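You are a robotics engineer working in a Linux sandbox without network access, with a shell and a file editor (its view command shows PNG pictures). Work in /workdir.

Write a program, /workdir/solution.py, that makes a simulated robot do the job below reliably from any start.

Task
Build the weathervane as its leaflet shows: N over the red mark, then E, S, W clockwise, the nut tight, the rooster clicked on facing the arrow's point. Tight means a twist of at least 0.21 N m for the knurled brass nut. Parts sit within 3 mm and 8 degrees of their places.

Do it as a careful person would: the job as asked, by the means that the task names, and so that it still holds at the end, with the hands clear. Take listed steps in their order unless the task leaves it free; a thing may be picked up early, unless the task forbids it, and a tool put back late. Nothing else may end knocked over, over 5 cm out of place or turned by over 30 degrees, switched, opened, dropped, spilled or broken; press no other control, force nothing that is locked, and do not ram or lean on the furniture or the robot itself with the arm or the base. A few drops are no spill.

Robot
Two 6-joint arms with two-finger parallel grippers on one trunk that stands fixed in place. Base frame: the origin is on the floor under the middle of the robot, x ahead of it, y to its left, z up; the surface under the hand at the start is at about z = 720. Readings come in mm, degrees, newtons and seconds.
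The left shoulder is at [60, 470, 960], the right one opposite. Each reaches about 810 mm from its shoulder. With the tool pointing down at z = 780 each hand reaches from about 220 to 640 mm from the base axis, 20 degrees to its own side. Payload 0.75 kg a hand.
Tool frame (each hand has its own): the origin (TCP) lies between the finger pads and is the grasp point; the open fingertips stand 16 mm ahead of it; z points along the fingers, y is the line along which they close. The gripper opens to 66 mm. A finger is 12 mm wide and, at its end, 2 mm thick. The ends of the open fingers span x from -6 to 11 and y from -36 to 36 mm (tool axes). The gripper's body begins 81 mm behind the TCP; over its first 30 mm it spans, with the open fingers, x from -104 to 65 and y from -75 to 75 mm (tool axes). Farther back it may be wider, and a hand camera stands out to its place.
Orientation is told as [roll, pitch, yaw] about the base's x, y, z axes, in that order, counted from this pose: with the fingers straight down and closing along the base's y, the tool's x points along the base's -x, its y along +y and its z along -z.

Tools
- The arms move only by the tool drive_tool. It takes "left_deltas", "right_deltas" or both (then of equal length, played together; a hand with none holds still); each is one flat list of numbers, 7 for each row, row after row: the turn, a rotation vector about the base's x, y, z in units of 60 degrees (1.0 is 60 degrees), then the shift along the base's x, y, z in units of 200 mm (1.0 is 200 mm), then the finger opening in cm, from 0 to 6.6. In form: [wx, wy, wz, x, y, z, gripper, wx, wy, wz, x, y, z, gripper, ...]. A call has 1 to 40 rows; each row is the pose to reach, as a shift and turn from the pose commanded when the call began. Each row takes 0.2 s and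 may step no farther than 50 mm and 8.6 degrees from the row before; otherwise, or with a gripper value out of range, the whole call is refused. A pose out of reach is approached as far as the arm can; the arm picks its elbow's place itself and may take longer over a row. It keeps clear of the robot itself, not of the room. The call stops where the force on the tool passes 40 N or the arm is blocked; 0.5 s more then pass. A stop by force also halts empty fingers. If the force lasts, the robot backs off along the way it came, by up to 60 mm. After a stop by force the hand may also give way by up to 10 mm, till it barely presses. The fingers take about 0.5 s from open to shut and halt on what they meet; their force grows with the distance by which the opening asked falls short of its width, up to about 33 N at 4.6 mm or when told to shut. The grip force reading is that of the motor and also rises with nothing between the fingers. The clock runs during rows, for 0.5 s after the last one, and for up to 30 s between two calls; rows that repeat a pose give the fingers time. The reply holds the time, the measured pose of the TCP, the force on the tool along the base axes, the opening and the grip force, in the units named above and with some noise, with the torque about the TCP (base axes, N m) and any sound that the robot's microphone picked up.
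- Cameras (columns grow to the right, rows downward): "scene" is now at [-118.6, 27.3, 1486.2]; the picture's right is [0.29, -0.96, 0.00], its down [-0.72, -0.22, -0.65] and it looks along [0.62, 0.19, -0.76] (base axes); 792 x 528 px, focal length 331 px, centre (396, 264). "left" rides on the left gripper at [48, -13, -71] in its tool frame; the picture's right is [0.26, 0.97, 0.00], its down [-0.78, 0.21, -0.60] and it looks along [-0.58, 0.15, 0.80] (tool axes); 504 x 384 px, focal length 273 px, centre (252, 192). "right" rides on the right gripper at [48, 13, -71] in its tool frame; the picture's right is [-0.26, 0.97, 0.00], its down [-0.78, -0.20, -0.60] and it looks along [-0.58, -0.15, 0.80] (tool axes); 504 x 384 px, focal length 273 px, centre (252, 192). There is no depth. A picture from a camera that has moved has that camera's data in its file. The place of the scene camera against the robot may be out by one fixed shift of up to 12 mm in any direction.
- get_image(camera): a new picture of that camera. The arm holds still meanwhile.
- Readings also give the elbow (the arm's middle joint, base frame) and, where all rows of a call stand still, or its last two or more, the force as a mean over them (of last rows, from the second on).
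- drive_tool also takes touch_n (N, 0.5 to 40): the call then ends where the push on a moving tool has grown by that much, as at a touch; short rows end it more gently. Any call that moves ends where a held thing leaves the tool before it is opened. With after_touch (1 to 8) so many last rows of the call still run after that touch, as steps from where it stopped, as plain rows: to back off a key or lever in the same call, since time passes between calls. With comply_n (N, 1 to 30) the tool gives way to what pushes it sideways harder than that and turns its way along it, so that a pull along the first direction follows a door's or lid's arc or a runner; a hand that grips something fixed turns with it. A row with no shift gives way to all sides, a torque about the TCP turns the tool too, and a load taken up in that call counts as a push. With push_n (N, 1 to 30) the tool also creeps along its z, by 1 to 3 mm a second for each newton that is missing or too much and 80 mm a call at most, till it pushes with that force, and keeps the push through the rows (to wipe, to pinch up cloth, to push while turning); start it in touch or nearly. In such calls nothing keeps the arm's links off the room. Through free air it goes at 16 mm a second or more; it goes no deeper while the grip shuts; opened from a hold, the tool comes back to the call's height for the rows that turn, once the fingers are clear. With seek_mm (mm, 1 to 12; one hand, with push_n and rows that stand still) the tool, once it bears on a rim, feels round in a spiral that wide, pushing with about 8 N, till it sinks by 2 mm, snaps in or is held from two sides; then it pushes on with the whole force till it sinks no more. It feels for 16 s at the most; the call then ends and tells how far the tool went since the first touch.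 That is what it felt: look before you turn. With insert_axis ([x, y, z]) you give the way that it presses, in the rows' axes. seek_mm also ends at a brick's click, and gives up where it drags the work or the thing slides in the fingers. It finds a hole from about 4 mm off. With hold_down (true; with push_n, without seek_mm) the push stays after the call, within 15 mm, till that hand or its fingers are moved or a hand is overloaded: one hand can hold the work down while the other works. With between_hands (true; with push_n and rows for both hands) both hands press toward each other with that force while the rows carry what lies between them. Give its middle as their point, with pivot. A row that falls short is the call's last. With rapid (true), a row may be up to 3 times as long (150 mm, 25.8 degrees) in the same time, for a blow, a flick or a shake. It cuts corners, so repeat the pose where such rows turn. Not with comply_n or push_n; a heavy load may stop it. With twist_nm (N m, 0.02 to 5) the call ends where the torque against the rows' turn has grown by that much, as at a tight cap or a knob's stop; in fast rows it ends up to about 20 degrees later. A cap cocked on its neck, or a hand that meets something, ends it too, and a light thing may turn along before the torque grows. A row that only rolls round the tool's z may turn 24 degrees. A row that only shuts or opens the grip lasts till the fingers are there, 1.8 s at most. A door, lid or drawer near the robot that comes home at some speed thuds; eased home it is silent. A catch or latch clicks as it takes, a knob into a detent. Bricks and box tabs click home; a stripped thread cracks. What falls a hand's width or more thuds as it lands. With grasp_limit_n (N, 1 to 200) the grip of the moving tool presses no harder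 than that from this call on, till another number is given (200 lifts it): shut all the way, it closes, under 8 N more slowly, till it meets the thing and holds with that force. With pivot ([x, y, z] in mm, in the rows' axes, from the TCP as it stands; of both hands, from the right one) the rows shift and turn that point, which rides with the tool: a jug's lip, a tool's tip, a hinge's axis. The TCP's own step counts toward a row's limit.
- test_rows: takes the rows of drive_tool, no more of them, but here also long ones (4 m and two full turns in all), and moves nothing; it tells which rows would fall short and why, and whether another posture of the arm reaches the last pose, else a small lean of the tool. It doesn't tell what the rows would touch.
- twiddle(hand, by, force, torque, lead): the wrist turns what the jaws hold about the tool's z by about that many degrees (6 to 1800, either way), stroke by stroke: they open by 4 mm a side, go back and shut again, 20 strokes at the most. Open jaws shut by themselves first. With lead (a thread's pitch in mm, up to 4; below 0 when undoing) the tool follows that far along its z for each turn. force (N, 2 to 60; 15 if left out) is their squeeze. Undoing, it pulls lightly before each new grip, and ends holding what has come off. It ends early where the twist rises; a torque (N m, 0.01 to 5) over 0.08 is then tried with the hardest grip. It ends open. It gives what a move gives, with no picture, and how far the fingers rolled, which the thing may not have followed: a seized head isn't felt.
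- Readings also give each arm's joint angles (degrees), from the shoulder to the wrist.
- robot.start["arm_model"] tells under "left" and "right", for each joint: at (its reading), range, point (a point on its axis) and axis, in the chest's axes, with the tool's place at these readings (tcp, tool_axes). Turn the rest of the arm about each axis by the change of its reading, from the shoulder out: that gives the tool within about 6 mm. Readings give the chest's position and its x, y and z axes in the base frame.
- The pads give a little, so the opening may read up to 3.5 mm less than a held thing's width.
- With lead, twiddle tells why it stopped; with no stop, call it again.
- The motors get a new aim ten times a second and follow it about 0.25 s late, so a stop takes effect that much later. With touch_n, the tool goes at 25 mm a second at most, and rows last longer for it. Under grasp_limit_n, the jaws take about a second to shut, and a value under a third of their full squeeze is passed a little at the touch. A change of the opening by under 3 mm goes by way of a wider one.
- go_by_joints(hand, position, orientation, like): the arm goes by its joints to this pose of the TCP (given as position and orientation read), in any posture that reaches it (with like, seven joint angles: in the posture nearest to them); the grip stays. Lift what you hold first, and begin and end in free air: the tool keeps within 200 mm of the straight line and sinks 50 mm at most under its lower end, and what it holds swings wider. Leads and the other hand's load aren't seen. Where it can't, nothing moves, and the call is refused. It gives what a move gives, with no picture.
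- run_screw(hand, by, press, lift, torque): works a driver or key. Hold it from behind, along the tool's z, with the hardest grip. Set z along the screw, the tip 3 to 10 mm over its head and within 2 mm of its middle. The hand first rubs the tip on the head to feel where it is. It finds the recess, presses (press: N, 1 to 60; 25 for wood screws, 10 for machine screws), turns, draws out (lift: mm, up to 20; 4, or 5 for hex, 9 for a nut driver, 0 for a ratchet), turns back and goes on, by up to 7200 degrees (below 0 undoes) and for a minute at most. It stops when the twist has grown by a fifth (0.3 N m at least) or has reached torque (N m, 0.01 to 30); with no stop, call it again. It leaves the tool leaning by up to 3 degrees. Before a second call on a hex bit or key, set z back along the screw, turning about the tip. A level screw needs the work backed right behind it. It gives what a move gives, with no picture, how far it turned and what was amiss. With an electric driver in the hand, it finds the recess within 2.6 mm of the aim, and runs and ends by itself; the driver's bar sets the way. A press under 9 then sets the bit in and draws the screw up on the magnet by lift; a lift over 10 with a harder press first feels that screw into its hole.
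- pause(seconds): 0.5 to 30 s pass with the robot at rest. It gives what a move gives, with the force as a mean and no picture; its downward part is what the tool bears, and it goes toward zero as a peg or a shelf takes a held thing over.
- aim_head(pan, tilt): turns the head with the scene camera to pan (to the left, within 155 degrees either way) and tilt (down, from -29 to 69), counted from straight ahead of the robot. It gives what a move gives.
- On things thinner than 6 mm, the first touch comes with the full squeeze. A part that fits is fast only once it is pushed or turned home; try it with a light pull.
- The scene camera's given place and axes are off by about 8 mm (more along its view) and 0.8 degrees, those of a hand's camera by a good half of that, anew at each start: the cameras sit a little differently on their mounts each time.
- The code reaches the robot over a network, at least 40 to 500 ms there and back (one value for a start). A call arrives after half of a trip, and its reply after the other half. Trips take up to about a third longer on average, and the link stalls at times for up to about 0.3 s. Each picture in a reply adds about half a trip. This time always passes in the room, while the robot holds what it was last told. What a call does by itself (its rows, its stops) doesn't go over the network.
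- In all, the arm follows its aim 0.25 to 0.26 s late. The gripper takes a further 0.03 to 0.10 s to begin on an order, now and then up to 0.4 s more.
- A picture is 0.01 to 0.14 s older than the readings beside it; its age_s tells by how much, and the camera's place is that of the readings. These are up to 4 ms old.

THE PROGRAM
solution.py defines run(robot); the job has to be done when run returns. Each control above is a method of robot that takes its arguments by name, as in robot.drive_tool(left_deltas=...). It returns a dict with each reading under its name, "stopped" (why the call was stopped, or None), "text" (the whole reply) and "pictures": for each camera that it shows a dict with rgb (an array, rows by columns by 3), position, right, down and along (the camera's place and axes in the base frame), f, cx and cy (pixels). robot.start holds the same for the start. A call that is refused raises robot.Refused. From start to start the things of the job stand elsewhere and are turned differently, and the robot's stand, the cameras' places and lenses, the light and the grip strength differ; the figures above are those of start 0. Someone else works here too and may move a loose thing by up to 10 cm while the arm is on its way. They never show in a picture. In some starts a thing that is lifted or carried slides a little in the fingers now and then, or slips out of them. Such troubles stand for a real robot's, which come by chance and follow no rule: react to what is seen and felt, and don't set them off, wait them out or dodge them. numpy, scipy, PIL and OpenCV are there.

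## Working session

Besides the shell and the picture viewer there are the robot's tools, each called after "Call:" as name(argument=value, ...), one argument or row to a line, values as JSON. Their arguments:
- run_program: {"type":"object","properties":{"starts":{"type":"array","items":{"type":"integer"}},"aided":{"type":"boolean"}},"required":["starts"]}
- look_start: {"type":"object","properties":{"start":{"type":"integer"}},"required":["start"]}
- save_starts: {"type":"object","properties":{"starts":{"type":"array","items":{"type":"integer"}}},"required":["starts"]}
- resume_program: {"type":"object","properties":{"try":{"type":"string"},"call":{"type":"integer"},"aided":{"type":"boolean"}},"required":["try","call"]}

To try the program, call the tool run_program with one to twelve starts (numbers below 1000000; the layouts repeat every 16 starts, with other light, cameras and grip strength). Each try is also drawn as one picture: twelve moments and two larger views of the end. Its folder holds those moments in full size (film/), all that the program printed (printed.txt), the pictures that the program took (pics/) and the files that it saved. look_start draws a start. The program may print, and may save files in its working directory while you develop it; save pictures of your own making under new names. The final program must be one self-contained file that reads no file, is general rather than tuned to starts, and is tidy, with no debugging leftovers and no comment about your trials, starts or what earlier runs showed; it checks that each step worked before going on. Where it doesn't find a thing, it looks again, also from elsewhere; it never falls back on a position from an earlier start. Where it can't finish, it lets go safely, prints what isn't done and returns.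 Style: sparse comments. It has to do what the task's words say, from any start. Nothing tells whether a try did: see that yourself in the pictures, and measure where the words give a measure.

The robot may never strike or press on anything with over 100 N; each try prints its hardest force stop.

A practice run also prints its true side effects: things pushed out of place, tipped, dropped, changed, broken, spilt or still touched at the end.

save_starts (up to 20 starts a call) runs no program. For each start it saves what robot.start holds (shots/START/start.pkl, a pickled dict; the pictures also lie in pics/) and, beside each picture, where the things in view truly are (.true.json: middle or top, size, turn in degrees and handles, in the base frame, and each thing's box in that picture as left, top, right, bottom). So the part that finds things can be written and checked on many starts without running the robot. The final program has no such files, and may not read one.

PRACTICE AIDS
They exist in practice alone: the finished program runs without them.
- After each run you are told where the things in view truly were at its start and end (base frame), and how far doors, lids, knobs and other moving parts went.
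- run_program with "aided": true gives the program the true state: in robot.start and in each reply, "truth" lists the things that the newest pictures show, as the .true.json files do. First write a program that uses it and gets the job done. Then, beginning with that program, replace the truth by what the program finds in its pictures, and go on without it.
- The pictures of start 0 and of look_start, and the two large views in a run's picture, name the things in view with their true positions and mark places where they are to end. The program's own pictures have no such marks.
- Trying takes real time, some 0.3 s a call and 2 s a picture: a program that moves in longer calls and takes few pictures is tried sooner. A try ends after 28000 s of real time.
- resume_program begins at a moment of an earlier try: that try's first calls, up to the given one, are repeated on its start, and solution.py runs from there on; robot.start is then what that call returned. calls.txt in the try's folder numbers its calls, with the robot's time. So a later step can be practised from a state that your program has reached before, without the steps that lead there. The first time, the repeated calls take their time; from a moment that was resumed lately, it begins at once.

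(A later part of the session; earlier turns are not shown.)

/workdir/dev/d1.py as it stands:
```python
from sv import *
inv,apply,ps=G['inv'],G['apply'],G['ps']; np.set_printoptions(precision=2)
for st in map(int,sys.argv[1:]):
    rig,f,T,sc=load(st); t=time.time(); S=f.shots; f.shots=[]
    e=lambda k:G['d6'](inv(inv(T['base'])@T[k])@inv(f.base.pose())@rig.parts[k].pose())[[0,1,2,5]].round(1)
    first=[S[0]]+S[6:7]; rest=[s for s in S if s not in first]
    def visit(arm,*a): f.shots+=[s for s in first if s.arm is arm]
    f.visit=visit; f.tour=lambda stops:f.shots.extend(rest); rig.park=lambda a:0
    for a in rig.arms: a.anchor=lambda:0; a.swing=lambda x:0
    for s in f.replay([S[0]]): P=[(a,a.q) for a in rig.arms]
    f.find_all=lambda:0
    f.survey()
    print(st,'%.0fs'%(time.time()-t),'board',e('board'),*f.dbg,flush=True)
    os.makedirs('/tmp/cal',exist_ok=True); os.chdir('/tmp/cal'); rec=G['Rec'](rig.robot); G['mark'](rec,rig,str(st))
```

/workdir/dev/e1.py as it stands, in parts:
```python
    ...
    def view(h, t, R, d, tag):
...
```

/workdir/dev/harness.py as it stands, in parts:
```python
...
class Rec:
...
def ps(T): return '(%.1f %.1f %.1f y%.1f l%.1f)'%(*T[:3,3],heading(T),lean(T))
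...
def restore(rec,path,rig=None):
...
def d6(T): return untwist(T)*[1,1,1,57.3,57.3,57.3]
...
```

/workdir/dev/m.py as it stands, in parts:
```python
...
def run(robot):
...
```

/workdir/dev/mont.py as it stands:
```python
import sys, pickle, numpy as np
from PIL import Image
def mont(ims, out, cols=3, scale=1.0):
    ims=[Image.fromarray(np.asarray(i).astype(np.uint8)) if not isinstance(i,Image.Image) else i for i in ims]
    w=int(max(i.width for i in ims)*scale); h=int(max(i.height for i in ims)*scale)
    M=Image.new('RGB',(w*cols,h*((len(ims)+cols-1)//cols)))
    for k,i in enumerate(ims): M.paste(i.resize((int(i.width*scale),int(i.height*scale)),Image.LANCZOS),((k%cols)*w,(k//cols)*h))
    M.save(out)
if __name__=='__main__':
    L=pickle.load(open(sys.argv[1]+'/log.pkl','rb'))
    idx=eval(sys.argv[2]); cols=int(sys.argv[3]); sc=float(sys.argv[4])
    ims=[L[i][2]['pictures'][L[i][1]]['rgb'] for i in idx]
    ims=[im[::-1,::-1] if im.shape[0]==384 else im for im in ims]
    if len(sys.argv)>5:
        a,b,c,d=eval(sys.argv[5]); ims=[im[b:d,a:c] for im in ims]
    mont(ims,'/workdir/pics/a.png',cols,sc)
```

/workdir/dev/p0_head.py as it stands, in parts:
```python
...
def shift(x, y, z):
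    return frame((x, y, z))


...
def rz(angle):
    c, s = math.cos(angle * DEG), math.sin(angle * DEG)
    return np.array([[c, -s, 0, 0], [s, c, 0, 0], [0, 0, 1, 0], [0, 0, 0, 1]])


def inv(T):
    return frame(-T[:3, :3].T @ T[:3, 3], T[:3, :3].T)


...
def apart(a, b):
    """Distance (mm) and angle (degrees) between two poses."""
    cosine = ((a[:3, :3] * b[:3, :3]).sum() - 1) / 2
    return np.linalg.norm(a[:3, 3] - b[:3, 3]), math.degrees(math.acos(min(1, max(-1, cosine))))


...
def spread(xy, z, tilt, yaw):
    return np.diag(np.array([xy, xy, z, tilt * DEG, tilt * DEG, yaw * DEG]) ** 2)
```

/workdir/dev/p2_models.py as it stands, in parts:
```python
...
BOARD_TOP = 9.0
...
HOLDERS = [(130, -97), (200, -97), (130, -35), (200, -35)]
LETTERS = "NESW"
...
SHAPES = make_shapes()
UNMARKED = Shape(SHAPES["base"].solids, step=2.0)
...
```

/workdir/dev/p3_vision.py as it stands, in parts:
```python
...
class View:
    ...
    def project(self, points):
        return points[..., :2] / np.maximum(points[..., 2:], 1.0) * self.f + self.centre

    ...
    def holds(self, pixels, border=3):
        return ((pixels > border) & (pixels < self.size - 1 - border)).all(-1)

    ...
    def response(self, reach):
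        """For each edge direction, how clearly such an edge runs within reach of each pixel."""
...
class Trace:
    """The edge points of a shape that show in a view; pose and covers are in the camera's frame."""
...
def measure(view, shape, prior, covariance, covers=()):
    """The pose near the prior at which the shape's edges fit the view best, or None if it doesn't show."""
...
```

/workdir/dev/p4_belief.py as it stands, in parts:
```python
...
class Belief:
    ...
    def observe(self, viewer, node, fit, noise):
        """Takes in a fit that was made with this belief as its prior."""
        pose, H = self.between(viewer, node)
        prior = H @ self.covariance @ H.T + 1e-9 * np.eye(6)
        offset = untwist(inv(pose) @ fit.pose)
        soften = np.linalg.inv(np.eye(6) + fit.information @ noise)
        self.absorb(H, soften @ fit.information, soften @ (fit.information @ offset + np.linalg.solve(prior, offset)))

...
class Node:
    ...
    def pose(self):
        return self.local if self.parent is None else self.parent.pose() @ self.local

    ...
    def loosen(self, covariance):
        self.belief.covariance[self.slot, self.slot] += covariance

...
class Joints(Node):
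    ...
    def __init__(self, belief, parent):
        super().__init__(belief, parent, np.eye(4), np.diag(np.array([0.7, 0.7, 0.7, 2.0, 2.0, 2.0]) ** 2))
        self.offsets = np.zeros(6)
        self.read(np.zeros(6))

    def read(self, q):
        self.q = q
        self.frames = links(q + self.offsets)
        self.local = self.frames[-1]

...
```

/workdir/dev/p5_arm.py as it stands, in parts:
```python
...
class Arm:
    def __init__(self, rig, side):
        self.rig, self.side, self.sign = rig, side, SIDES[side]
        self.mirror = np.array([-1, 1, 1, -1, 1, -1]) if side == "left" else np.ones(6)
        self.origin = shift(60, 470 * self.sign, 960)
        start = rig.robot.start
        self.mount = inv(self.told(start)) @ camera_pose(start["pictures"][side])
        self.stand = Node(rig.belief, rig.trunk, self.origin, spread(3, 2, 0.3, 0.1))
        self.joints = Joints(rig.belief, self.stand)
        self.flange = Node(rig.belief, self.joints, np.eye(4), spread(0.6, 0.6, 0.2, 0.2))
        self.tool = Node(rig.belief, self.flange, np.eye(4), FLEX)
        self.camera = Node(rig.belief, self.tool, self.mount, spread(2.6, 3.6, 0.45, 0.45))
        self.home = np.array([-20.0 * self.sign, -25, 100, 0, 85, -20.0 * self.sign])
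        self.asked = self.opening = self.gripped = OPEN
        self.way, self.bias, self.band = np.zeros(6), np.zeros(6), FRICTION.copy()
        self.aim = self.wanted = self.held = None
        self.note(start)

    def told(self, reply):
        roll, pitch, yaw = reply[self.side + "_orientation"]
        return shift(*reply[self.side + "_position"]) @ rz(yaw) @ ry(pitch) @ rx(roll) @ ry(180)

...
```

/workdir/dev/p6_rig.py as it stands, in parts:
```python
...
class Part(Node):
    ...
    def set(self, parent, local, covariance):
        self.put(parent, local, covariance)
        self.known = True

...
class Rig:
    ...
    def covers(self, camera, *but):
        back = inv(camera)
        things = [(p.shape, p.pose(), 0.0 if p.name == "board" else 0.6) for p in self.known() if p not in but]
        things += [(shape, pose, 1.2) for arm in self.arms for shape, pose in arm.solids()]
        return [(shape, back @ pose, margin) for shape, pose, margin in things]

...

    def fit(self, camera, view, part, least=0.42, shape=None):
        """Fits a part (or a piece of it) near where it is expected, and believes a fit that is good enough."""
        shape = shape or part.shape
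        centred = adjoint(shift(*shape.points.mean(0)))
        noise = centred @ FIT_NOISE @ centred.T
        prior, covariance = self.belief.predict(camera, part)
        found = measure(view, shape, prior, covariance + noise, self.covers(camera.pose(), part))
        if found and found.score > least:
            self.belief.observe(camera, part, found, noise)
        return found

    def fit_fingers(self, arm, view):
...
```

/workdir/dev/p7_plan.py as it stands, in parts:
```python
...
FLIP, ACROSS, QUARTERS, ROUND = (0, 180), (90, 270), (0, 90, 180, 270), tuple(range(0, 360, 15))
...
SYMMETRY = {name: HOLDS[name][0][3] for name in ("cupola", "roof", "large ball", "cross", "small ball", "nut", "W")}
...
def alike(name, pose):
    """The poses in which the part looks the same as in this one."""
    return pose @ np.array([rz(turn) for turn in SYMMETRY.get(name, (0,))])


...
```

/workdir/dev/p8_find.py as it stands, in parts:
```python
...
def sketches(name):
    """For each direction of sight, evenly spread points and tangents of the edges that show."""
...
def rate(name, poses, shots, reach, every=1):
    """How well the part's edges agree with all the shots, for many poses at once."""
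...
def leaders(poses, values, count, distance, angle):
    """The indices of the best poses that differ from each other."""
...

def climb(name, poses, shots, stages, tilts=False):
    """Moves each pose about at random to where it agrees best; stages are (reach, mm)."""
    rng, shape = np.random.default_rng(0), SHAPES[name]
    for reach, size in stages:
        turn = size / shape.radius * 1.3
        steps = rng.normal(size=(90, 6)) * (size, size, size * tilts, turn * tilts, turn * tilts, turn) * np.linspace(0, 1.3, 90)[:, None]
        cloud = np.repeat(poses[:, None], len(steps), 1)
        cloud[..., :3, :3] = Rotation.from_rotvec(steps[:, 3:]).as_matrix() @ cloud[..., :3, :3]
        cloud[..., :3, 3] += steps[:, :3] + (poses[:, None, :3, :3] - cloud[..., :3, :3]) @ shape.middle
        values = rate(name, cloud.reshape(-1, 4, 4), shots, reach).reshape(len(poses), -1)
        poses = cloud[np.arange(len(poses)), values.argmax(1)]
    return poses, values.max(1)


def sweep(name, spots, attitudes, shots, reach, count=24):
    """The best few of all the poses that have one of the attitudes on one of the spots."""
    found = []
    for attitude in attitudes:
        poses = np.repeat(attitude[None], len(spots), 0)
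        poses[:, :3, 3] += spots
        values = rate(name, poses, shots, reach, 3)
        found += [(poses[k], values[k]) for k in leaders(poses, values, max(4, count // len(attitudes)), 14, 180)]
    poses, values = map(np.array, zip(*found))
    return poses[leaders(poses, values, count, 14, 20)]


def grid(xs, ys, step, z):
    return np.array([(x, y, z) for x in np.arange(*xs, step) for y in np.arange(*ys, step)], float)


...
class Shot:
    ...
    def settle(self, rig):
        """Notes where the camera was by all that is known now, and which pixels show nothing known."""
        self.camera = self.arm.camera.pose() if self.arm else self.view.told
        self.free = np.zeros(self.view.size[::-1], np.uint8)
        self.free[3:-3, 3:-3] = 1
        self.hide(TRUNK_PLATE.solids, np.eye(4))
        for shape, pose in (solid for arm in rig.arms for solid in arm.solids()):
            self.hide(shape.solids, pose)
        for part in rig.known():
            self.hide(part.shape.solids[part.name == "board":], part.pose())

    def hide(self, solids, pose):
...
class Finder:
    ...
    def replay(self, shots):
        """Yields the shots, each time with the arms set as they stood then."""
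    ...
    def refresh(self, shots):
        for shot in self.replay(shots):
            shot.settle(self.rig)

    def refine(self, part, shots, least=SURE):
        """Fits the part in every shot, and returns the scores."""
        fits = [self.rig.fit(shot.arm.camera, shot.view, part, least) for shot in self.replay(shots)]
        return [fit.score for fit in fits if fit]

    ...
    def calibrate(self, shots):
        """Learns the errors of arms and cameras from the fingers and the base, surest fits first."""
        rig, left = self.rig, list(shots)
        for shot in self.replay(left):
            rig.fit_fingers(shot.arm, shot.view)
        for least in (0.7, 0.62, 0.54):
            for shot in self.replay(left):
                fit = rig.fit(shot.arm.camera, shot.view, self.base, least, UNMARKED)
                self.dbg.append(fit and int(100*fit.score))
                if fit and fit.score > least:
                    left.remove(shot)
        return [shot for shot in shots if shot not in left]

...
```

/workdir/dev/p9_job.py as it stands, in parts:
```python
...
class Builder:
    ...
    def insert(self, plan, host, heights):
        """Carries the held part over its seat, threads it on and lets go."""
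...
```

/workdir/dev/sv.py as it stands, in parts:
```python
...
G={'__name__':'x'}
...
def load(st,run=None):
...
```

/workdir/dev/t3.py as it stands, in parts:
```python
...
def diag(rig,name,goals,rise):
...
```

View /workdir/pics/a.png

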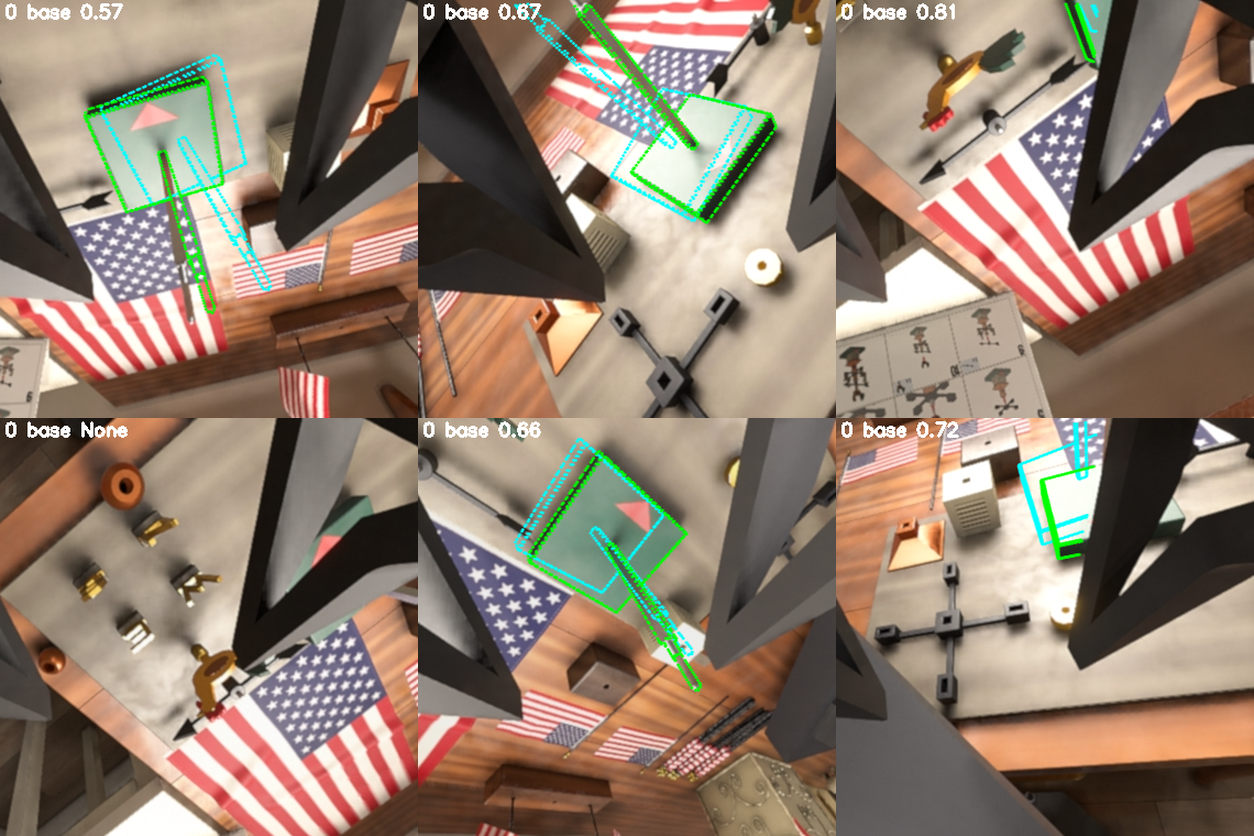

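```bash
cd /workdir/dev && python3 - <<'E'
s=open('p4_belief.py').read()
s=s.replace("[0.7, 0.7, 0.7, 2.0, 2.0, 2.0]","[0.8, 0.8, 0.8, 2.6, 2.6, 2.6]")
open('p4_belief.py','w').write(s)
s=open('p5_arm.py').read()
s=s.replace("spread(2.6, 3.6, 0.45, 0.45)","spread(3, 4.5, 0.5, 0.5)")
open('p5_arm.py','w').write(s)
s=open('p6_rig.py').read()
s=s.replace('''    def fit(self, camera, view, part, least=0.42, shape=None):''','''    def fit(self, camera, view, part, least=0.42, shape=None, share=0.0):''')
s=s.replace('''        if found and found.score > least:
            self.belief.observe(camera, part, found, noise)
        return found
''','''        if found is None or found.trace.share < share:
            return None
        if found.score > least:
            self.belief.observe(camera, part, found, noise)
        return found
''')
open('p6_rig.py','w').write(s)
s=open('p8_find.py').read()
s=s.replace('''        for least in (0.7, 0.62, 0.54):
            for shot in self.replay(left):
                fit = rig.fit(shot.arm.camera, shot.view, self.base, least, UNMARKED)''','''        for least, share in ((0.7, 0.7), (0.66, 0.6), (0.62, 0.5), (0.58, 0.3)):
            for shot in self.replay(left):
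                fit = rig.fit(shot.arm.camera, shot.view, self.base, least, UNMARKED, share)''')
open('p8_find.py','w').write(s)
E
cat > /tmp/v.py <<'E'
import sys; sys.path.insert(0,'/workdir/dev')
from sv import *
globals().update({k:v for k,v in G.items() if k[0]!='_'}); np.set_printoptions(precision=1)
for st in map(int,sys.argv[1:]):
  R=[]
  for fing in (1,0):
    rig,f,T,sc=load(st)
    for k in T: rig.parts[k].set(None,T[k],spread(.6,.3,.2,.6))
    if not fing: rig.fit_fingers=lambda *a:0
    for a in rig.arms: a.stand.loosen(spread(4,0,0,0))
    f.calibrate(f.shots); 
    for k in('board','cross','cupola','N','S','rooster'): f.refine(rig.parts[k],f.shots,.55)
    R.append([(d6(inv(a.mount)@a.camera.local)[:3],np.sqrt(np.diag(rig.belief.covariance)[a.camera.slot][:3]),d6(a.flange.local)[:3]) for a in rig.arms])
  for i in (0,1):
    if R[0][i][1][0]<2.9: print(st,i,*R[0][i][0].round(1),*R[1][i][0].round(1),*R[1][i][1].round(1),*R[0][i][2].round(1),flush=True)
E
(python3 /tmp/v.py 0 1 2 3 4 5 10 12 > /tmp/o1 2>&1 & python3 /tmp/v.py 6 7 8 9 11 15 13 14 > /tmp/o2 2>&1; wait); cat /tmp/o1 /tmp/o2 | python3 -c "
import sys,numpy as np
A=np.loadtxt(sys.stdin); np.set_printoptions(precision=1,suppress=True,linewidth=150); print(A[:,[0,1,4,7,10]].T); print(A.mean(0),A.std(0),(A[:,2:5]-A[:,5:8]).std(0))"
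```

```text
[[  0.    0.    1.    1.    2.    2.    3.    3.    4.    4.    5.    5.   10.   12.    6.    6.    7.    7.    8.    8.    9.    9.   11.   11.
   15.   15.   13.   14. ]
 [  0.    1.    0.    1.    0.    1.    0.    1.    0.    1.    0.    1.    1.    1.    0.    1.    0.    1.    0.    1.    0.    1.    0.    1.
    0.    1.    1.    1. ]
 [ -2.2  -8.1  -2.   -1.2  -5.3   8.9   5.4  -9.2  -4.9   0.4   2.   -3.7   0.6   3.6  -3.4  -4.9  -4.9  -7.4 -12.   -5.1  -7.5  -8.   -0.8  -3.9
   -1.8  -5.5  -1.8  -2.7]
 [ -0.3  -5.8  -0.7   1.8  -4.1   8.6   6.8  -9.6  -3.8   2.    3.1  -3.3  -0.5   4.6  -3.2  -4.1  -4.   -6.4 -10.4  -2.9  -7.1  -7.7  -0.1  -2.
   -1.4  -5.2   0.3  -3.4]
 [  0.9   0.9   0.9   1.    1.    1.6   1.4   0.8   1.1   1.1   0.9   1.    1.4   1.6   1.    0.9   1.1   1.    1.    0.9   1.2   1.    0.9   1.
    1.    1.    1.3   1.3]]
[ 6.8  0.6  0.2  0.1 -3.1  0.3  0.1 -2.1  0.9  0.8  1.1 -0.2 -0.   0.2] [4.5 0.5 2.7 2.6 4.5 2.2 2.4 4.5 0.  0.  0.2 0.5 0.4 0.3] [0.7 0.8 0.9]
```

```bash
cd /workdir/dev && (python3 d1.py 0 1 2 3 4 5 6 7 > /tmp/o1 2>&1 & python3 d1.py 8 9 10 11 12 13 14 15 > /tmp/o2 2>&1; wait); cat /tmp/o1 /tmp/o2 | sed 's/ 0\./ ./g;s/\[0\./[./g;s/ None//g'
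cat >> p8_find.py <<'E'

    def spots(self, step, around=None, radius=170):
        """Points on the board and on the table around it."""
        spots = grid((-320, 345), (-190, 275), step, 0)
        spots[:, 2] = BOARD_TOP * (np.abs(spots[:, :2]) < (270, 140)).all(1)
        spots = apply(self.board.pose(), spots)
        return spots if around is None else spots[np.linalg.norm(spots[:, :2] - around[:2], axis=1) < radius]

    def candidates(self, part, shots, spots, attitudes):
        poses = sweep(part.name, spots, attitudes, shots, 4, 20)
        poses, values = climb(part.name, poses, shots, ((4, 3), (2, 2)))
        poses = poses[leaders(poses, values, 8, 8, 15)]
        return climb(part.name, poses, shots, ((2, 2), (2, 1.4), (2, 1), (1, 0.8), (1, 0.5)), True)
E
cat > d2.py <<'E'
from sv import *
globals().update({k:v for k,v in G.items() if k[0]!='_'}); np.set_printoptions(precision=2)
def loadcal(st):
    rig,f,T,sc=load(st); restore(Rec(rig.robot),'/tmp/cal/ck_%d.pkl'%st,rig); f.refresh(f.shots)
    C=f.board.pose()@inv(T['board']); return rig,f,{k:C@T[k] for k in T}
if __name__=='__main__':
  for st in map(int,sys.argv[1:]):
    rig,f,T=loadcal(st); out=[]; t=time.time()
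    for name in ['cross','cupola','roof','rooster','N','E','S','W','arrow','large ball','nut','small ball']:
        p=rig.parts[name]; sym=SYMMETRY.get(name); period=90 if sym is QUARTERS else 360; step=min(15,600/p.shape.radius)
        att=[np.eye(4)] if sym is ROUND else [rz(y) for y in np.arange(0,period,step)]
        if name in LETTERS: poses=np.array([f.board.pose()@shift(x,y,BOARD_TOP)@rz(t) for x,y in HOLDERS for t in FLIP]); poses,v=climb(name,poses,f.shots,((2,1),(1,.7),(1,.5)))
        else: poses,v=f.candidates(p,f.shots,f.spots(6),att)
        mid=lambda P:P[...,:3,:3]@p.shape.middle+P[...,:3,3]
        d=np.linalg.norm(mid(poses)-mid(T[name]),axis=1); a=np.array([np.degrees(np.arccos(min(1,P[:3,2]@T[name][:3,2]))) if sym is ROUND else min(apart(P,Q)[1] for Q in alike(name,T[name])) for P in poses])
        good=(d<7)&(a<20 if sym is not ROUND else True); k=np.where(good,v,-1).argmax()
        out.append('%s %d/%d%s'%(name[:3],100*v[good].max(initial=0),100*v[~good].max(initial=0),'(%.0f %.0f)'%(d[k],a[k]) if d[k]>2.5 or a[k]>3 else ''))
        p.set(None,poses[k] if good.any() else T[name],spread(1,1,1,1))
        for s in f.shots: s.hide(p.shape.solids,p.pose())
    print(st,'%.0fs'%(time.time()-t),*out,flush=True)
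E
(python3 d2.py 0 1 2 3 4 5 6 7 > /tmp/o1 2>&1 & python3 d2.py 8 9 10 11 12 13 14 15 > /tmp/o2 2>&1; wait); cat /tmp/o1 /tmp/o2
```

```text
0 31s board [ .9 -0.3 -0.2 -0. ] board .75 next .54 80 78 board .56 next .40 75 74 68 75 69 74
1 30s board [-0.   .3 -0.2  . ] board .77 next .63 78 84 board .59 next .48 76 73 75 73 77 72
2 28s board [ .4  .2  .  -0. ] board .52 next .49 71 78 board .42 next .34 82 80 73 73 75 65 70 65 65
3 24s board [ .5 -1.2 -0.  -0.6] board .82 next .55 73 77 board .60 next .44 71 71 66 70 67 82
4 25s board [-0.2  .8 -0.3 -0.2] board .72 next .56 68 64 68 66 board .52 next .44 66 70 65 66 68 65 65 74 70
5 24s board [ 1.4 -0.3  .1 -0.2] board .69 next .58 74 74 board .51 next .37 70 70 69 74 69 78
6 26s board [-1.   1.  -0.6 -0.2] board .72 next .57 74 75 board .48 next .36 71 74 72 80 80 78
7 16s board [ .2 -0.  -0.4 -0.1] board .72 next .59 83 71 board .51 next .39 77 70 69 64 69 65 65 81 77
8 31s board [ .   .5 -0.2  . ] board .81 next .60 78 74 board .58 next .41 75 74 75 73
9 30s board [ .5  .3 -0.3 -0. ] board .65 next .63 74 72 board .50 next .44 80 70 74 72 78 79 79
10 20s board [.9 1.  .1 .2] board .60 next .50 77 board .49 next .43 74 77 67
11 27s board [ .3 -0.3  .   .1] board .75 next .53 72 72 board .53 next .39 76 66 64 74 66 65 65 74 72
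12 18s board [-0.7  1.3 -0.3  .1] board .65 next .56 77 board .55 next .44 77 68 71
13 16s board [ 1.1  1.6 -0.3 -0.1] board .65 next .51 76 board .48 next .44 71 74 71
14 19s board [ .5  1.7 -0.2  .5] board .63 next .52 66 66 board .52 next .45 76 78 74
15 23s board [12.2  .1  .1  . ] board .53 next .48 73 76 board .48 next .40 80 76 75 74 67 66 67 66
Still running in the background as job /tmp/bash_jobs.1000/6f0c2c58bf29 (pid 4672).
```

```bash
cat /tmp/o1 /tmp/o2; top -bn1 | head -10
```

```text
0 165s cro 43/18 cup 56/31 roo 53/40 roo 41/28 N 35/29 E 30/26 S 34/30(1 3) W 33/3 arr 45/33 lar 60/34 nut 56/42 sma 55/34
1 155s cro 48/18 cup 57/23 roo 62/32 roo 41/23 N 40/30 E 33/27 S 34/30 W 37/3 arr 53/39 lar 59/28(3 1) nut 50/46(1 4) sma 65/27
2 142s cro 46/21 cup 50/28 roo 59/36 roo 37/47 N 30/27(3 2) E 30/28(1 7) S 21/23 W 34/3 arr 51/47 lar 47/30 nut 44/39(2 5) sma 47/33
3 156s cro 40/13 cup 54/35 roo 60/37 roo 40/25 N 32/29(3 0) E 30/27(4 1) S 24/25 W 32/6 arr 47/38(3 1) lar 59/32 nut 49/45(3 5) sma 59/41
8 162s cro 43/19 cup 56/29 roo 48/35(3 3) roo 38/24 N 37/28 E 37/26 S 31/25(3 2) W 35/3 arr 44/37(3 0) lar 48/30 nut 53/43 sma 60/28
9 151s cro 40/16 cup 51/26 roo 58/33 roo 43/36 N 38/33 E 31/30 S 31/29 W 30/2 arr 55/41 lar 0/35(8 1) nut 55/40 sma 55/24
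10 72s cro 46/11 cup 44/22 roo 0/42(9 2) roo 36/34(3 1) N 19/17(3 1) E 31/28 S 15/17(2 4) W 30/3 arr 40/30(3 1) lar 48/32(3 1) nut 0/42(242 8) sma 60/17
11 153s cro 42/20 cup 48/32 roo 62/32 roo 39/24 N 35/32 E 33/25 S 28/23 W 36/2 arr 52/41 lar 45/27 nut 54/39 sma 56/31
12 76s cro 42/19 cup 50/32 roo 0/44(241 6) roo 36/35 N 26/17 E 24/22 S 13/15 W 29/1 arr 52/39 lar 40/17 nut 0/38(216 13) sma 55/29(0 7)
13 74s cro 44/15 cup 44/24 roo 48/46 roo 32/35 N 16/14(3 1) E 28/25(1 8) S 11/13 W 27/1 arr 53/40 lar 52/35 nut 46/39(2 6) sma 41/21
top - 23:59:44 up  4:46,  0 users,  load average: 4.20, 3.94, 3.09
Tasks: 77 total, 3 running, 74 sleep, 0 d-sleep, 0 stopped, 0 zombie
%Cpu(s):100.0 us,  0.0 sy,  0.0 ni,  0.0 id,  0.0 wa,  0.0 hi,  0.0 si,  0.0 st 
MiB Mem :   3987.3 total,   2861.9 free,    958.2 used,    387.3 buff/cache     
MiB Swap:      0.0 total,      0.0 free,      0.0 used.   3029.1 avail Mem 

  PID USER      PR  NI    VIRT    RES    SHR S  %CPU  %MEM     TIME+ COMMAND
 4687 agent     20   0  771660 381964  54620 R 103.7   9.4  12:12.45 python3.13
 4686 agent     20   0  735948 346012  54208 R  93.8   8.5  12:11.40 python3.13
    1 root      10 -10   67880  13404   9972 S   0.0   0.3   1:03.28 process_a+
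```

```bash
kill -- -$(cat /tmp/bash_jobs.1000/6f0c2c58bf29/pid); cat /tmp/o1 /tmp/o2 | grep -E '^(4|5|14|15) '; cd /workdir/dev; cat > /tmp/v.py <<'E'
import sys; sys.path.insert(0,'/workdir/dev')
from d2 import *
import cProfile,pstats
rig,f,T=loadcal(2); t=time.time(); sketches('arrow'); print(time.time()-t); t=time.time(); sketches('rooster'); print(time.time()-t)
sp=f.spots(6); [s.view.response(4) for s in f.shots]
t=time.time(); cProfile.run('sweep("arrow",sp,[rz(y) for y in range(0,60,6)],f.shots,4)','/tmp/p'); print(time.time()-t)
pstats.Stats('/tmp/p').sort_stats('tottime').print_stats(5)
E
OMP_NUM_THREADS=1 OPENBLAS_NUM_THREADS=1 python3 /tmp/v.py 2>&1 | grep -v '^$' | cut -c1-130
```

```text
14 69s cro 44/16 cup 46/23 roo 0/45(8 3) roo 35/35(3 1) N 21/15 E 31/28 S 12/13(2 4) W 27/2 arr 49/38(3 1) lar 0/46(8 1) nut 56/30(3 10) sma 31/18(3 17)
0.37762999534606934
0.7645983695983887
4.811293363571167
Tue Dec 22 00:00:16 2026    /tmp/p
         9292 function calls in 4.810 seconds
   Ordered by: internal time
   List reduced from 67 to 5 due to restriction <5>
   ncalls  tottime  percall  cumtime  percall filename:lineno(function)
       10    3.871    0.387    4.719    0.472 sol:1399(rate)
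      240    0.268    0.001    0.268    0.001 {method 'take' of 'numpy.ndarray' objects}
      488    0.158    0.000    0.158    0.000 {method 'reduce' of 'numpy.ufunc' objects}
      120    0.143    0.001    0.143    0.001 {method 'argmin' of 'numpy.ndarray' objects}
      360    0.095    0.000    0.171    0.000 sol:1412(<genexpr>)
```

```bash
cd /workdir/dev && python3 - <<'E'
s=open('p8_find.py').read()
s=s.replace('''        values = rate(name, poses, shots, reach, 3)
''','''        poses = poses[np.argsort(-rate(name, poses, shots, reach, 9))[:100 + len(poses) // 10]]
        values = rate(name, poses, shots, reach, 2)
''')
a=s.index('def climb('); b=s.index('def sweep(')
s=s[:a]+'''def climb(name, poses, shots, stages, tilts=0):
    """Moves each pose about at random to where it agrees best; stages are (reach, mm). Tilts may vary where told."""
    rng, shape = np.random.default_rng(0), SHAPES[name]
    freedom = np.ones((len(poses), 1, 6))
    freedom[:, 0, 2:5] = np.reshape(tilts, (-1, 1))
    freedom[..., 3:] *= 1.5 / shape.radius
    for reach, size in stages:
        steps = rng.normal(size=(80, 6)) * np.linspace(0, 1.3 * size, 80)[:, None] * freedom
        cloud = np.repeat(poses[:, None], 80, 1)
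        cloud[..., :3, :3] = Rotation.from_rotvec(steps[..., 3:].reshape(-1, 3)).as_matrix().reshape(-1, 80, 3, 3) @ cloud[..., :3, :3]
        cloud[..., :3, 3] += steps[..., :3] + (poses[:, None, :3, :3] - cloud[..., :3, :3]) @ shape.middle
        values = rate(name, cloud.reshape(-1, 4, 4), shots, reach, 2 if reach > 2 else 1).reshape(len(poses), -1)
        poses = cloud[np.arange(len(poses)), values.argmax(1)]
    return poses, values.max(1)


'''+s[b:]
a=s.index('    def spots(')
s=s[:a]+'''    def overhang(self, points):
        """How far points lie outside the board's edge."""
        return (np.abs(apply(inv(self.board.pose()), points)[..., :2]) - (270, 140)).max(-1)

    def spots(self, around=None, radius=170):
        """Points on the board and on the table around it."""
        spots = apply(self.board.pose(), grid((-320, 345), (-190, 275), 6, 0))
        spots[:, 2] += np.interp(self.overhang(spots), (-5, 25), (BOARD_TOP, 0))
        return spots if around is None else spots[np.linalg.norm(spots[:, :2] - around[:2], axis=1) < radius]

    def candidates(self, part, shots, spots, attitudes):
        poses = sweep(part.name, spots, attitudes, shots, 4, 16)
        brink = np.abs(self.overhang(poses[:, :3, 3])) < 0.8 * part.shape.radius
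        poses, values = climb(part.name, poses, shots, ((4, 4), (4, 3), (2, 3), (2, 2)), brink)
        picks = leaders(poses, values, 6, 8, 180 if SYMMETRY.get(part.name) is ROUND else 15)
        return climb(part.name, poses[picks], shots, ((2, 3), (2, 2), (2, 1.4), (2, 1), (1, 0.7)), brink[picks] * 0.85 + 0.15)

    def judge(self, part, pose, shots):
        """The share of the part's edges that the shots show if it stands about so."""
        found, length = 0.0, 150.0
        for shot in shots:
            fit = measure(shot.view, part.shape, inv(shot.camera) @ pose, spread(0.8, 0.8, 1, 1.5), shot.covers)
            if fit:
                found, length = found + fit.score * fit.trace.length, length + fit.trace.length
        return found / length
'''
s=s.replace('''        self.free = np.zeros(self.view.size[::-1], np.uint8)
''','''        self.covers = rig.covers(self.camera)
        self.free = np.zeros(self.view.size[::-1], np.uint8)
''')
open('p8_find.py','w').write(s)
E
cat > d2.py <<'E'
import os; os.environ['OMP_NUM_THREADS']=os.environ['OPENBLAS_NUM_THREADS']='1'
from sv import *
globals().update({k:v for k,v in G.items() if k[0]!='_'}); np.set_printoptions(precision=2); cv2.setNumThreads(1)
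def loadcal(st):
    rig,f,T,sc=load(st); restore(Rec(rig.robot),'/tmp/cal/ck_%d.pkl'%st,rig); f.refresh(f.shots)
    C=f.base.pose()@inv(T['base']); return rig,f,{k:C@T[k] for k in T}
if __name__=='__main__':
  for st in map(int,sys.argv[1:]):
    rig,f,T=loadcal(st); out=[]; t=time.time(); dump={}
    for name in ['cross','cupola','roof','N','E','S','W','rooster','arrow','large ball','small ball','nut']:
        p=rig.parts[name]; sym=SYMMETRY.get(name); period=90 if sym is QUARTERS else 360; step=min(15,700/p.shape.radius)
        att=[np.eye(4)] if sym is ROUND else [rz(y) for y in np.arange(0,period,step)]
        if name in LETTERS: poses=np.array([f.board.pose()@shift(x,y,BOARD_TOP)@rz(t) for x,y in HOLDERS for t in FLIP]); poses,v=climb(name,poses,f.shots,((2,1),(1,.7)))
        else: poses,v=f.candidates(p,f.shots,f.spots(),att)
        J=np.array([f.judge(p,P,f.shots) for P in poses])
        mid=lambda P:P[...,:3,:3]@p.shape.middle+P[...,:3,3]
        d=np.linalg.norm(mid(poses)-mid(T[name]),axis=1); a=np.array([np.degrees(np.arccos(min(1,P[:3,2]@T[name][:3,2]))) if sym is ROUND else min(apart(P,Q)[1] for Q in alike(name,T[name])) for P in poses])
        good=(d<7)&(a<20 if sym is not ROUND else True); k=np.where(good,v,-1).argmax(); dump[name]=poses,v,J,good,T[name]
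        out.append('%s %d/%d %d/%d%s |'%(name[:4],100*v[good].max(initial=0),100*v[~good].max(initial=0),100*J[good].max(initial=0),100*J[~good].max(initial=0),'(%.0f %.0f)'%(d[k],a[k]) if d[k]>3.5 or a[k]>4 else ''))
        p.set(None,poses[k] if good.any() else T[name],spread(1,1,1,1)); f.refresh(f.shots)
    print(st,'%.0fs'%(time.time()-t),*out,flush=True); pickle.dump(dump,open('/tmp/cal/d%d.pkl'%st,'wb'))
E
(python3 d2.py 2 3 6 9 > /tmp/o1 2>&1 & python3 d2.py 10 12 13 14 5 > /tmp/o2 2>&1; wait); cat /tmp/o1 /tmp/o2
```

```text
2 77s cros 46/20 70/32 | cupo 47/27 68/47 | roof 59/36 77/47 | N 30/27 44/51 | E 29/27 46/48(1 10) | S 21/19 40/47 | W 34/2 55/24 | roos 38/47 60/41 | arro 50/49 62/49 | larg 47/28 53/27 | smal 47/32 51/29 | nut 45/32 44/27(2 7) |
3 60s cros 39/12 66/31 | cupo 49/33 81/49 | roof 58/36 77/43 | N 32/29 58/52 | E 30/27 59/51 | S 24/25 53/52 | W 32/6 60/37 | roos 38/24 67/40 | arro 45/37 72/53(4 2) | larg 57/24 74/32 | smal 59/32 65/43 | nut 48/39 58/44 |
6 63s cros 41/13 69/33 | cupo 46/30 78/48 | roof 50/31 69/46 | N 38/32 59/52 | E 36/34 55/50 | S 27/27 55/55 | W 35/2 54/40 | roos 33/27 65/33 | arro 52/40 70/60 | larg 57/30 70/31 | smal 64/35 75/31 | nut 31/38 29/49(4 60) |
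9 66s cros 40/17 65/32 | cupo 51/23 77/42 | roof 57/33 74/48 | N 38/31 59/50 | E 31/29 50/44 | S 31/29 52/48 | W 29/3 48/27 | roos 42/27 65/41 | arro 55/41 65/53 | larg 0/35 0/34(8 4) | smal 54/35 67/42 | nut 55/28 66/30 |
10 41s cros 45/12 69/34 | cupo 42/24 69/43 | roof 0/42 0/54(10 6) | N 18/16 40/41 | E 31/28 55/55 | S 15/16 38/40 | W 29/3 49/20 | roos 33/36 63/46 | arro 40/34 65/49 | larg 48/27 48/28 | smal 60/16 61/27 | nut 0/24 0/29(238 1) |
12 35s cros 42/18 63/36 | cupo 49/30 67/42 | roof 0/37 0/48(240 1) | N 25/17 38/35 | E 24/22 52/48 | S 13/15 36/36 | W 29/1 45/26 | roos 35/35 64/37 | arro 51/36 68/51 | larg 40/16 55/31 | smal 55/29 48/31 | nut 0/40 0/33(7 35) |
13 29s cros 44/16 66/33 | cupo 43/23 68/36 | roof 46/29 60/47(5 5) | N 16/13 37/35 | E 30/24 54/45 | S 12/13 36/34 | W 27/1 40/13 | roos 32/41 58/46 | arro 52/39 60/46 | larg 51/33 48/27(5 2) | smal 41/31 21/44 | nut 45/17 54/32 |
14 29s cros 44/13 68/34 | cupo 46/24 71/41 | roof 42/28 57/46(7 4) | N 21/15 35/37 | E 30/28 54/46 | S 12/13 37/52(3 4) | W 26/2 41/24 | roos 33/34 60/36 | arro 50/38 65/50 | larg 47/26 46/29 | smal 0/41 0/30(226 19) | nut 54/26 40/30 |
5 66s cros 45/17 69/32 | cupo 50/24 74/41 | roof 50/28 69/44 | N 36/27 59/48 | E 30/24 43/44(2 7) | S 23/19 50/49 | W 33/4 55/34 | roos 36/34 63/37 | arro 51/39 66/51(1 4) | larg 61/27 75/27 | smal 59/32 70/40 | nut 40/38 49/43 |
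```

```bash
cd /workdir/dev && cat > d3.py <<'E'
from d2 import *
def overlay(shot,name,poses,half=40,scale=3):
    v=shot.view; sh=SHAPES[name]; im=cv2.resize(v.rgb,None,fx=scale,fy=scale,interpolation=cv2.INTER_CUBIC)
    for T,col in zip(poses,((0,255,0),(0,255,255))):
        P=inv(shot.camera)@T; t=Trace(v,sh,P,(),120)
        for q in (v.project(apply(P,t.points))+.5)*scale-.5: cv2.circle(im,(int(q[0]*16),int(q[1]*16)),10,col,-1,cv2.LINE_AA,4)
    x,y=(np.clip(v.project(apply(inv(shot.camera)@poses[0],sh.middle)),half,v.size-half)*scale).astype(int); h=half*scale
    return np.ascontiguousarray(im[y-h:y+h,x-h:x+h][::-1,::-1])
def nearest(f,p,n):
    L=[(np.linalg.norm(s.camera[:3,3]-p),i) for i,s in enumerate(f.shots) for q in [s.view.project(apply(inv(s.camera),p))] if s.view.holds(q,12) and s.free[int(q[1]),int(q[0])]]
    return [f.shots[i] for _,i in sorted(L)[:n]]
if __name__=='__main__':
  ims=[]
  for st,name in eval(sys.argv[1]):
    rig,f,T=loadcal(st); poses,v,J,good,t=pickle.load(open('/tmp/cal/d%d.pkl'%st,'rb'))[name]; k=np.linalg.norm(poses[:,:3,3]-t[:3,3],axis=1).argmin()
    print(st,name,ps(inv(f.board.pose())@t),ps(inv(f.board.pose())@poses[k]),v[k].round(2),J[k].round(2),'at truth',rate(name,t[None],f.shots,1),round(f.judge(rig.parts[name],t,f.shots),2))
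    o=[overlay(s,name,[t,poses[k]],38) for s in nearest(f,apply(t,SHAPES[name].middle),3)]; ims+=o+[o[0]*0]*(3-len(o))
  mont(ims,'/workdir/pics/a.png',6,1)
E
python3 d3.py "[(9,'large ball'),(6,'nut'),(10,'roof'),(10,'nut'),(12,'nut'),(14,'small ball'),(2,'S'),(2,'E')]"
```

```text
9 large ball (258.6 -139.3 8.2 y-140.0 l0.2) (259.5 -139.4 16.1 y82.5 l3.8) 0.35 0.34 at truth [0.24] 0.36
6 nut (198.4 -140.7 9.2 y-54.7 l52.9) (198.4 -150.4 7.9 y97.9 l7.8) 0.31 0.29 at truth [0.3] 0.43
10 roof (-223.2 154.4 6.3 y164.8 l5.3) (-227.6 160.3 1.1 y76.2 l11.0) 0.43 0.54 at truth [0.32] 0.61
10 nut (32.0 -130.5 9.8 y178.8 l0.4) (37.8 -14.1 8.9 y17.5 l0.9) 0.23 0.26 at truth [0.12] 0.0Traceback (most recent call last):
  File "/workdir/dev/d3.py", line 17, in <module>
    o=[overlay(s,name,[t,poses[k]],38) for s in nearest(f,apply(t,SHAPES[name].middle),3)]; ims+=o+[o[0]*0]*(3-len(o))
                                                                                                    ~^^^
IndexError: list index out of range
```

View /workdir/pics/a.png

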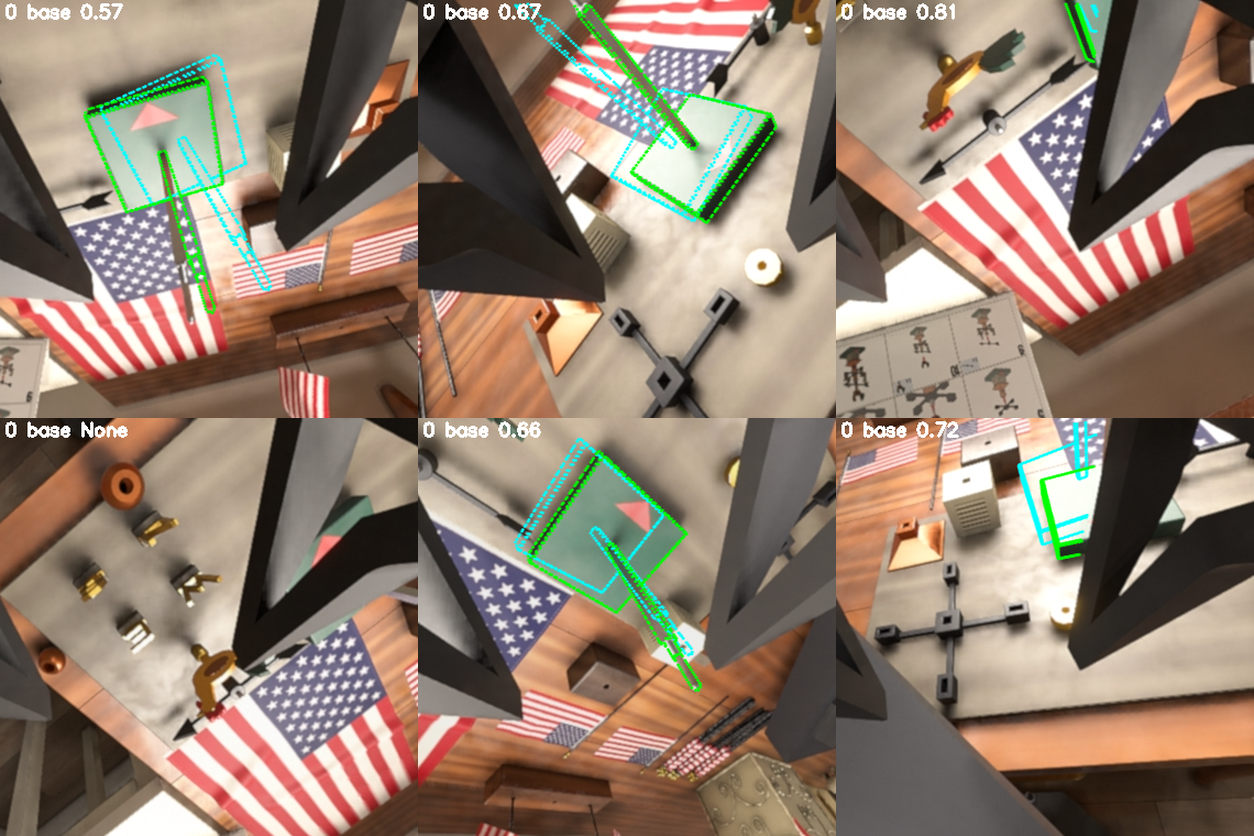

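```bash
cd /workdir/dev && python3 d3.py "[(9,'large ball'),(6,'nut'),(10,'roof'),(12,'nut'),(14,'small ball'),(2,'S'),(2,'E'),(5,'N')]" | tail -5
```

```text
6 nut (198.4 -140.7 9.2 y-54.7 l52.9) (198.4 -150.4 7.9 y97.9 l7.8) 0.31 0.29 at truth [0.3] 0.43
10 roof (-223.2 154.4 6.3 y164.8 l5.3) (-227.6 160.3 1.1 y76.2 l11.0) 0.43 0.54 at truth [0.32] 0.61
12 nut (279.9 -109.3 2.4 y154.9 l15.9) (287.7 -105.0 8.2 y34.4 l21.8) 0.41 0.21 at truth [0.2] 0.13
14 small ball (278.8 -38.2 2.2 y-164.6 l19.1) (286.1 -30.1 -6.7 y21.7 l18.2) 0.35 0.27 at truth [0.18] 0.27
2 S (199.7 -96.9 9.4 y0.0 l0.2) (199.7 -97.2 9.0 y-179.2 l0.0) 0.2 0.38 at truth [0.18] 0.4Traceback (most recent call last):
  File "/workdir/dev/d3.py", line 17, in <module>
    o=[overlay(s,name,[t,poses[k]],38) for s in nearest(f,apply(t,SHAPES[name].middle),3)]; ims+=o+[o[0]*0]*(3-len(o))
                                                                                                    ~^^^
IndexError: list index out of range
```

View /workdir/pics/a.png

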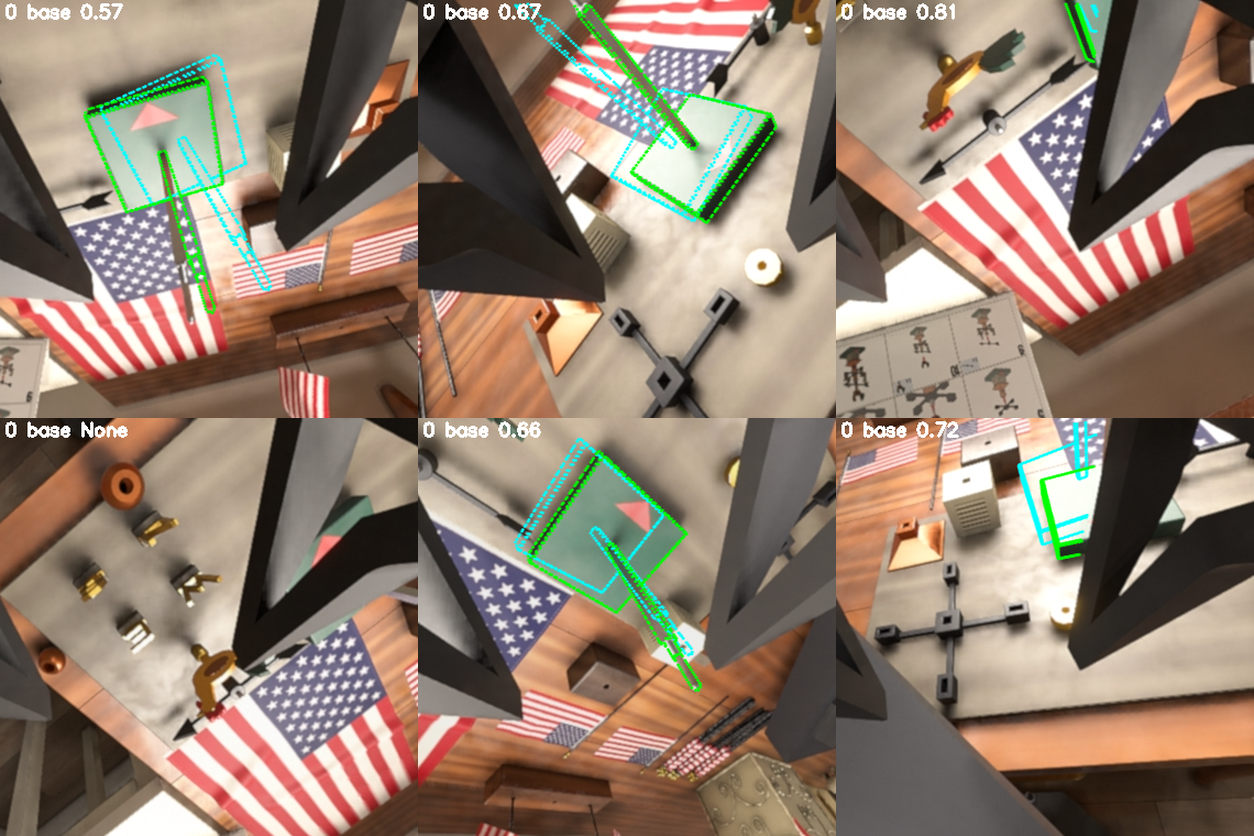

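```bash
cd /workdir/dev && sed -i 's/and s.free\[int(q\[1\]),int(q\[0\])\]\]/and s.free[max(0,int(q[1])-12):int(q[1])+12,max(0,int(q[0])-12):int(q[0])+12].any()]/' d3.py && rm /workdir/pics/a.png && python3 d3.py "[(9,'large ball'),(6,'nut'),(10,'roof'),(12,'nut'),(14,'small ball'),(2,'S'),(2,'E'),(5,'N')]" | tail -2; ls /workdir/pics/a.png
```

```text
2 E (199.7 -34.7 9.2 y0.0 l0.2) (199.0 -34.3 9.0 y170.3 l0.0) 0.28 0.42 at truth [0.32] 0.51
5 N (128.3 -96.4 9.9 y0.2 l0.4) (130.5 -97.3 9.0 y-179.5 l0.0) 0.27 0.49 at truth [0.17] 0.58
/workdir/pics/a.png
```

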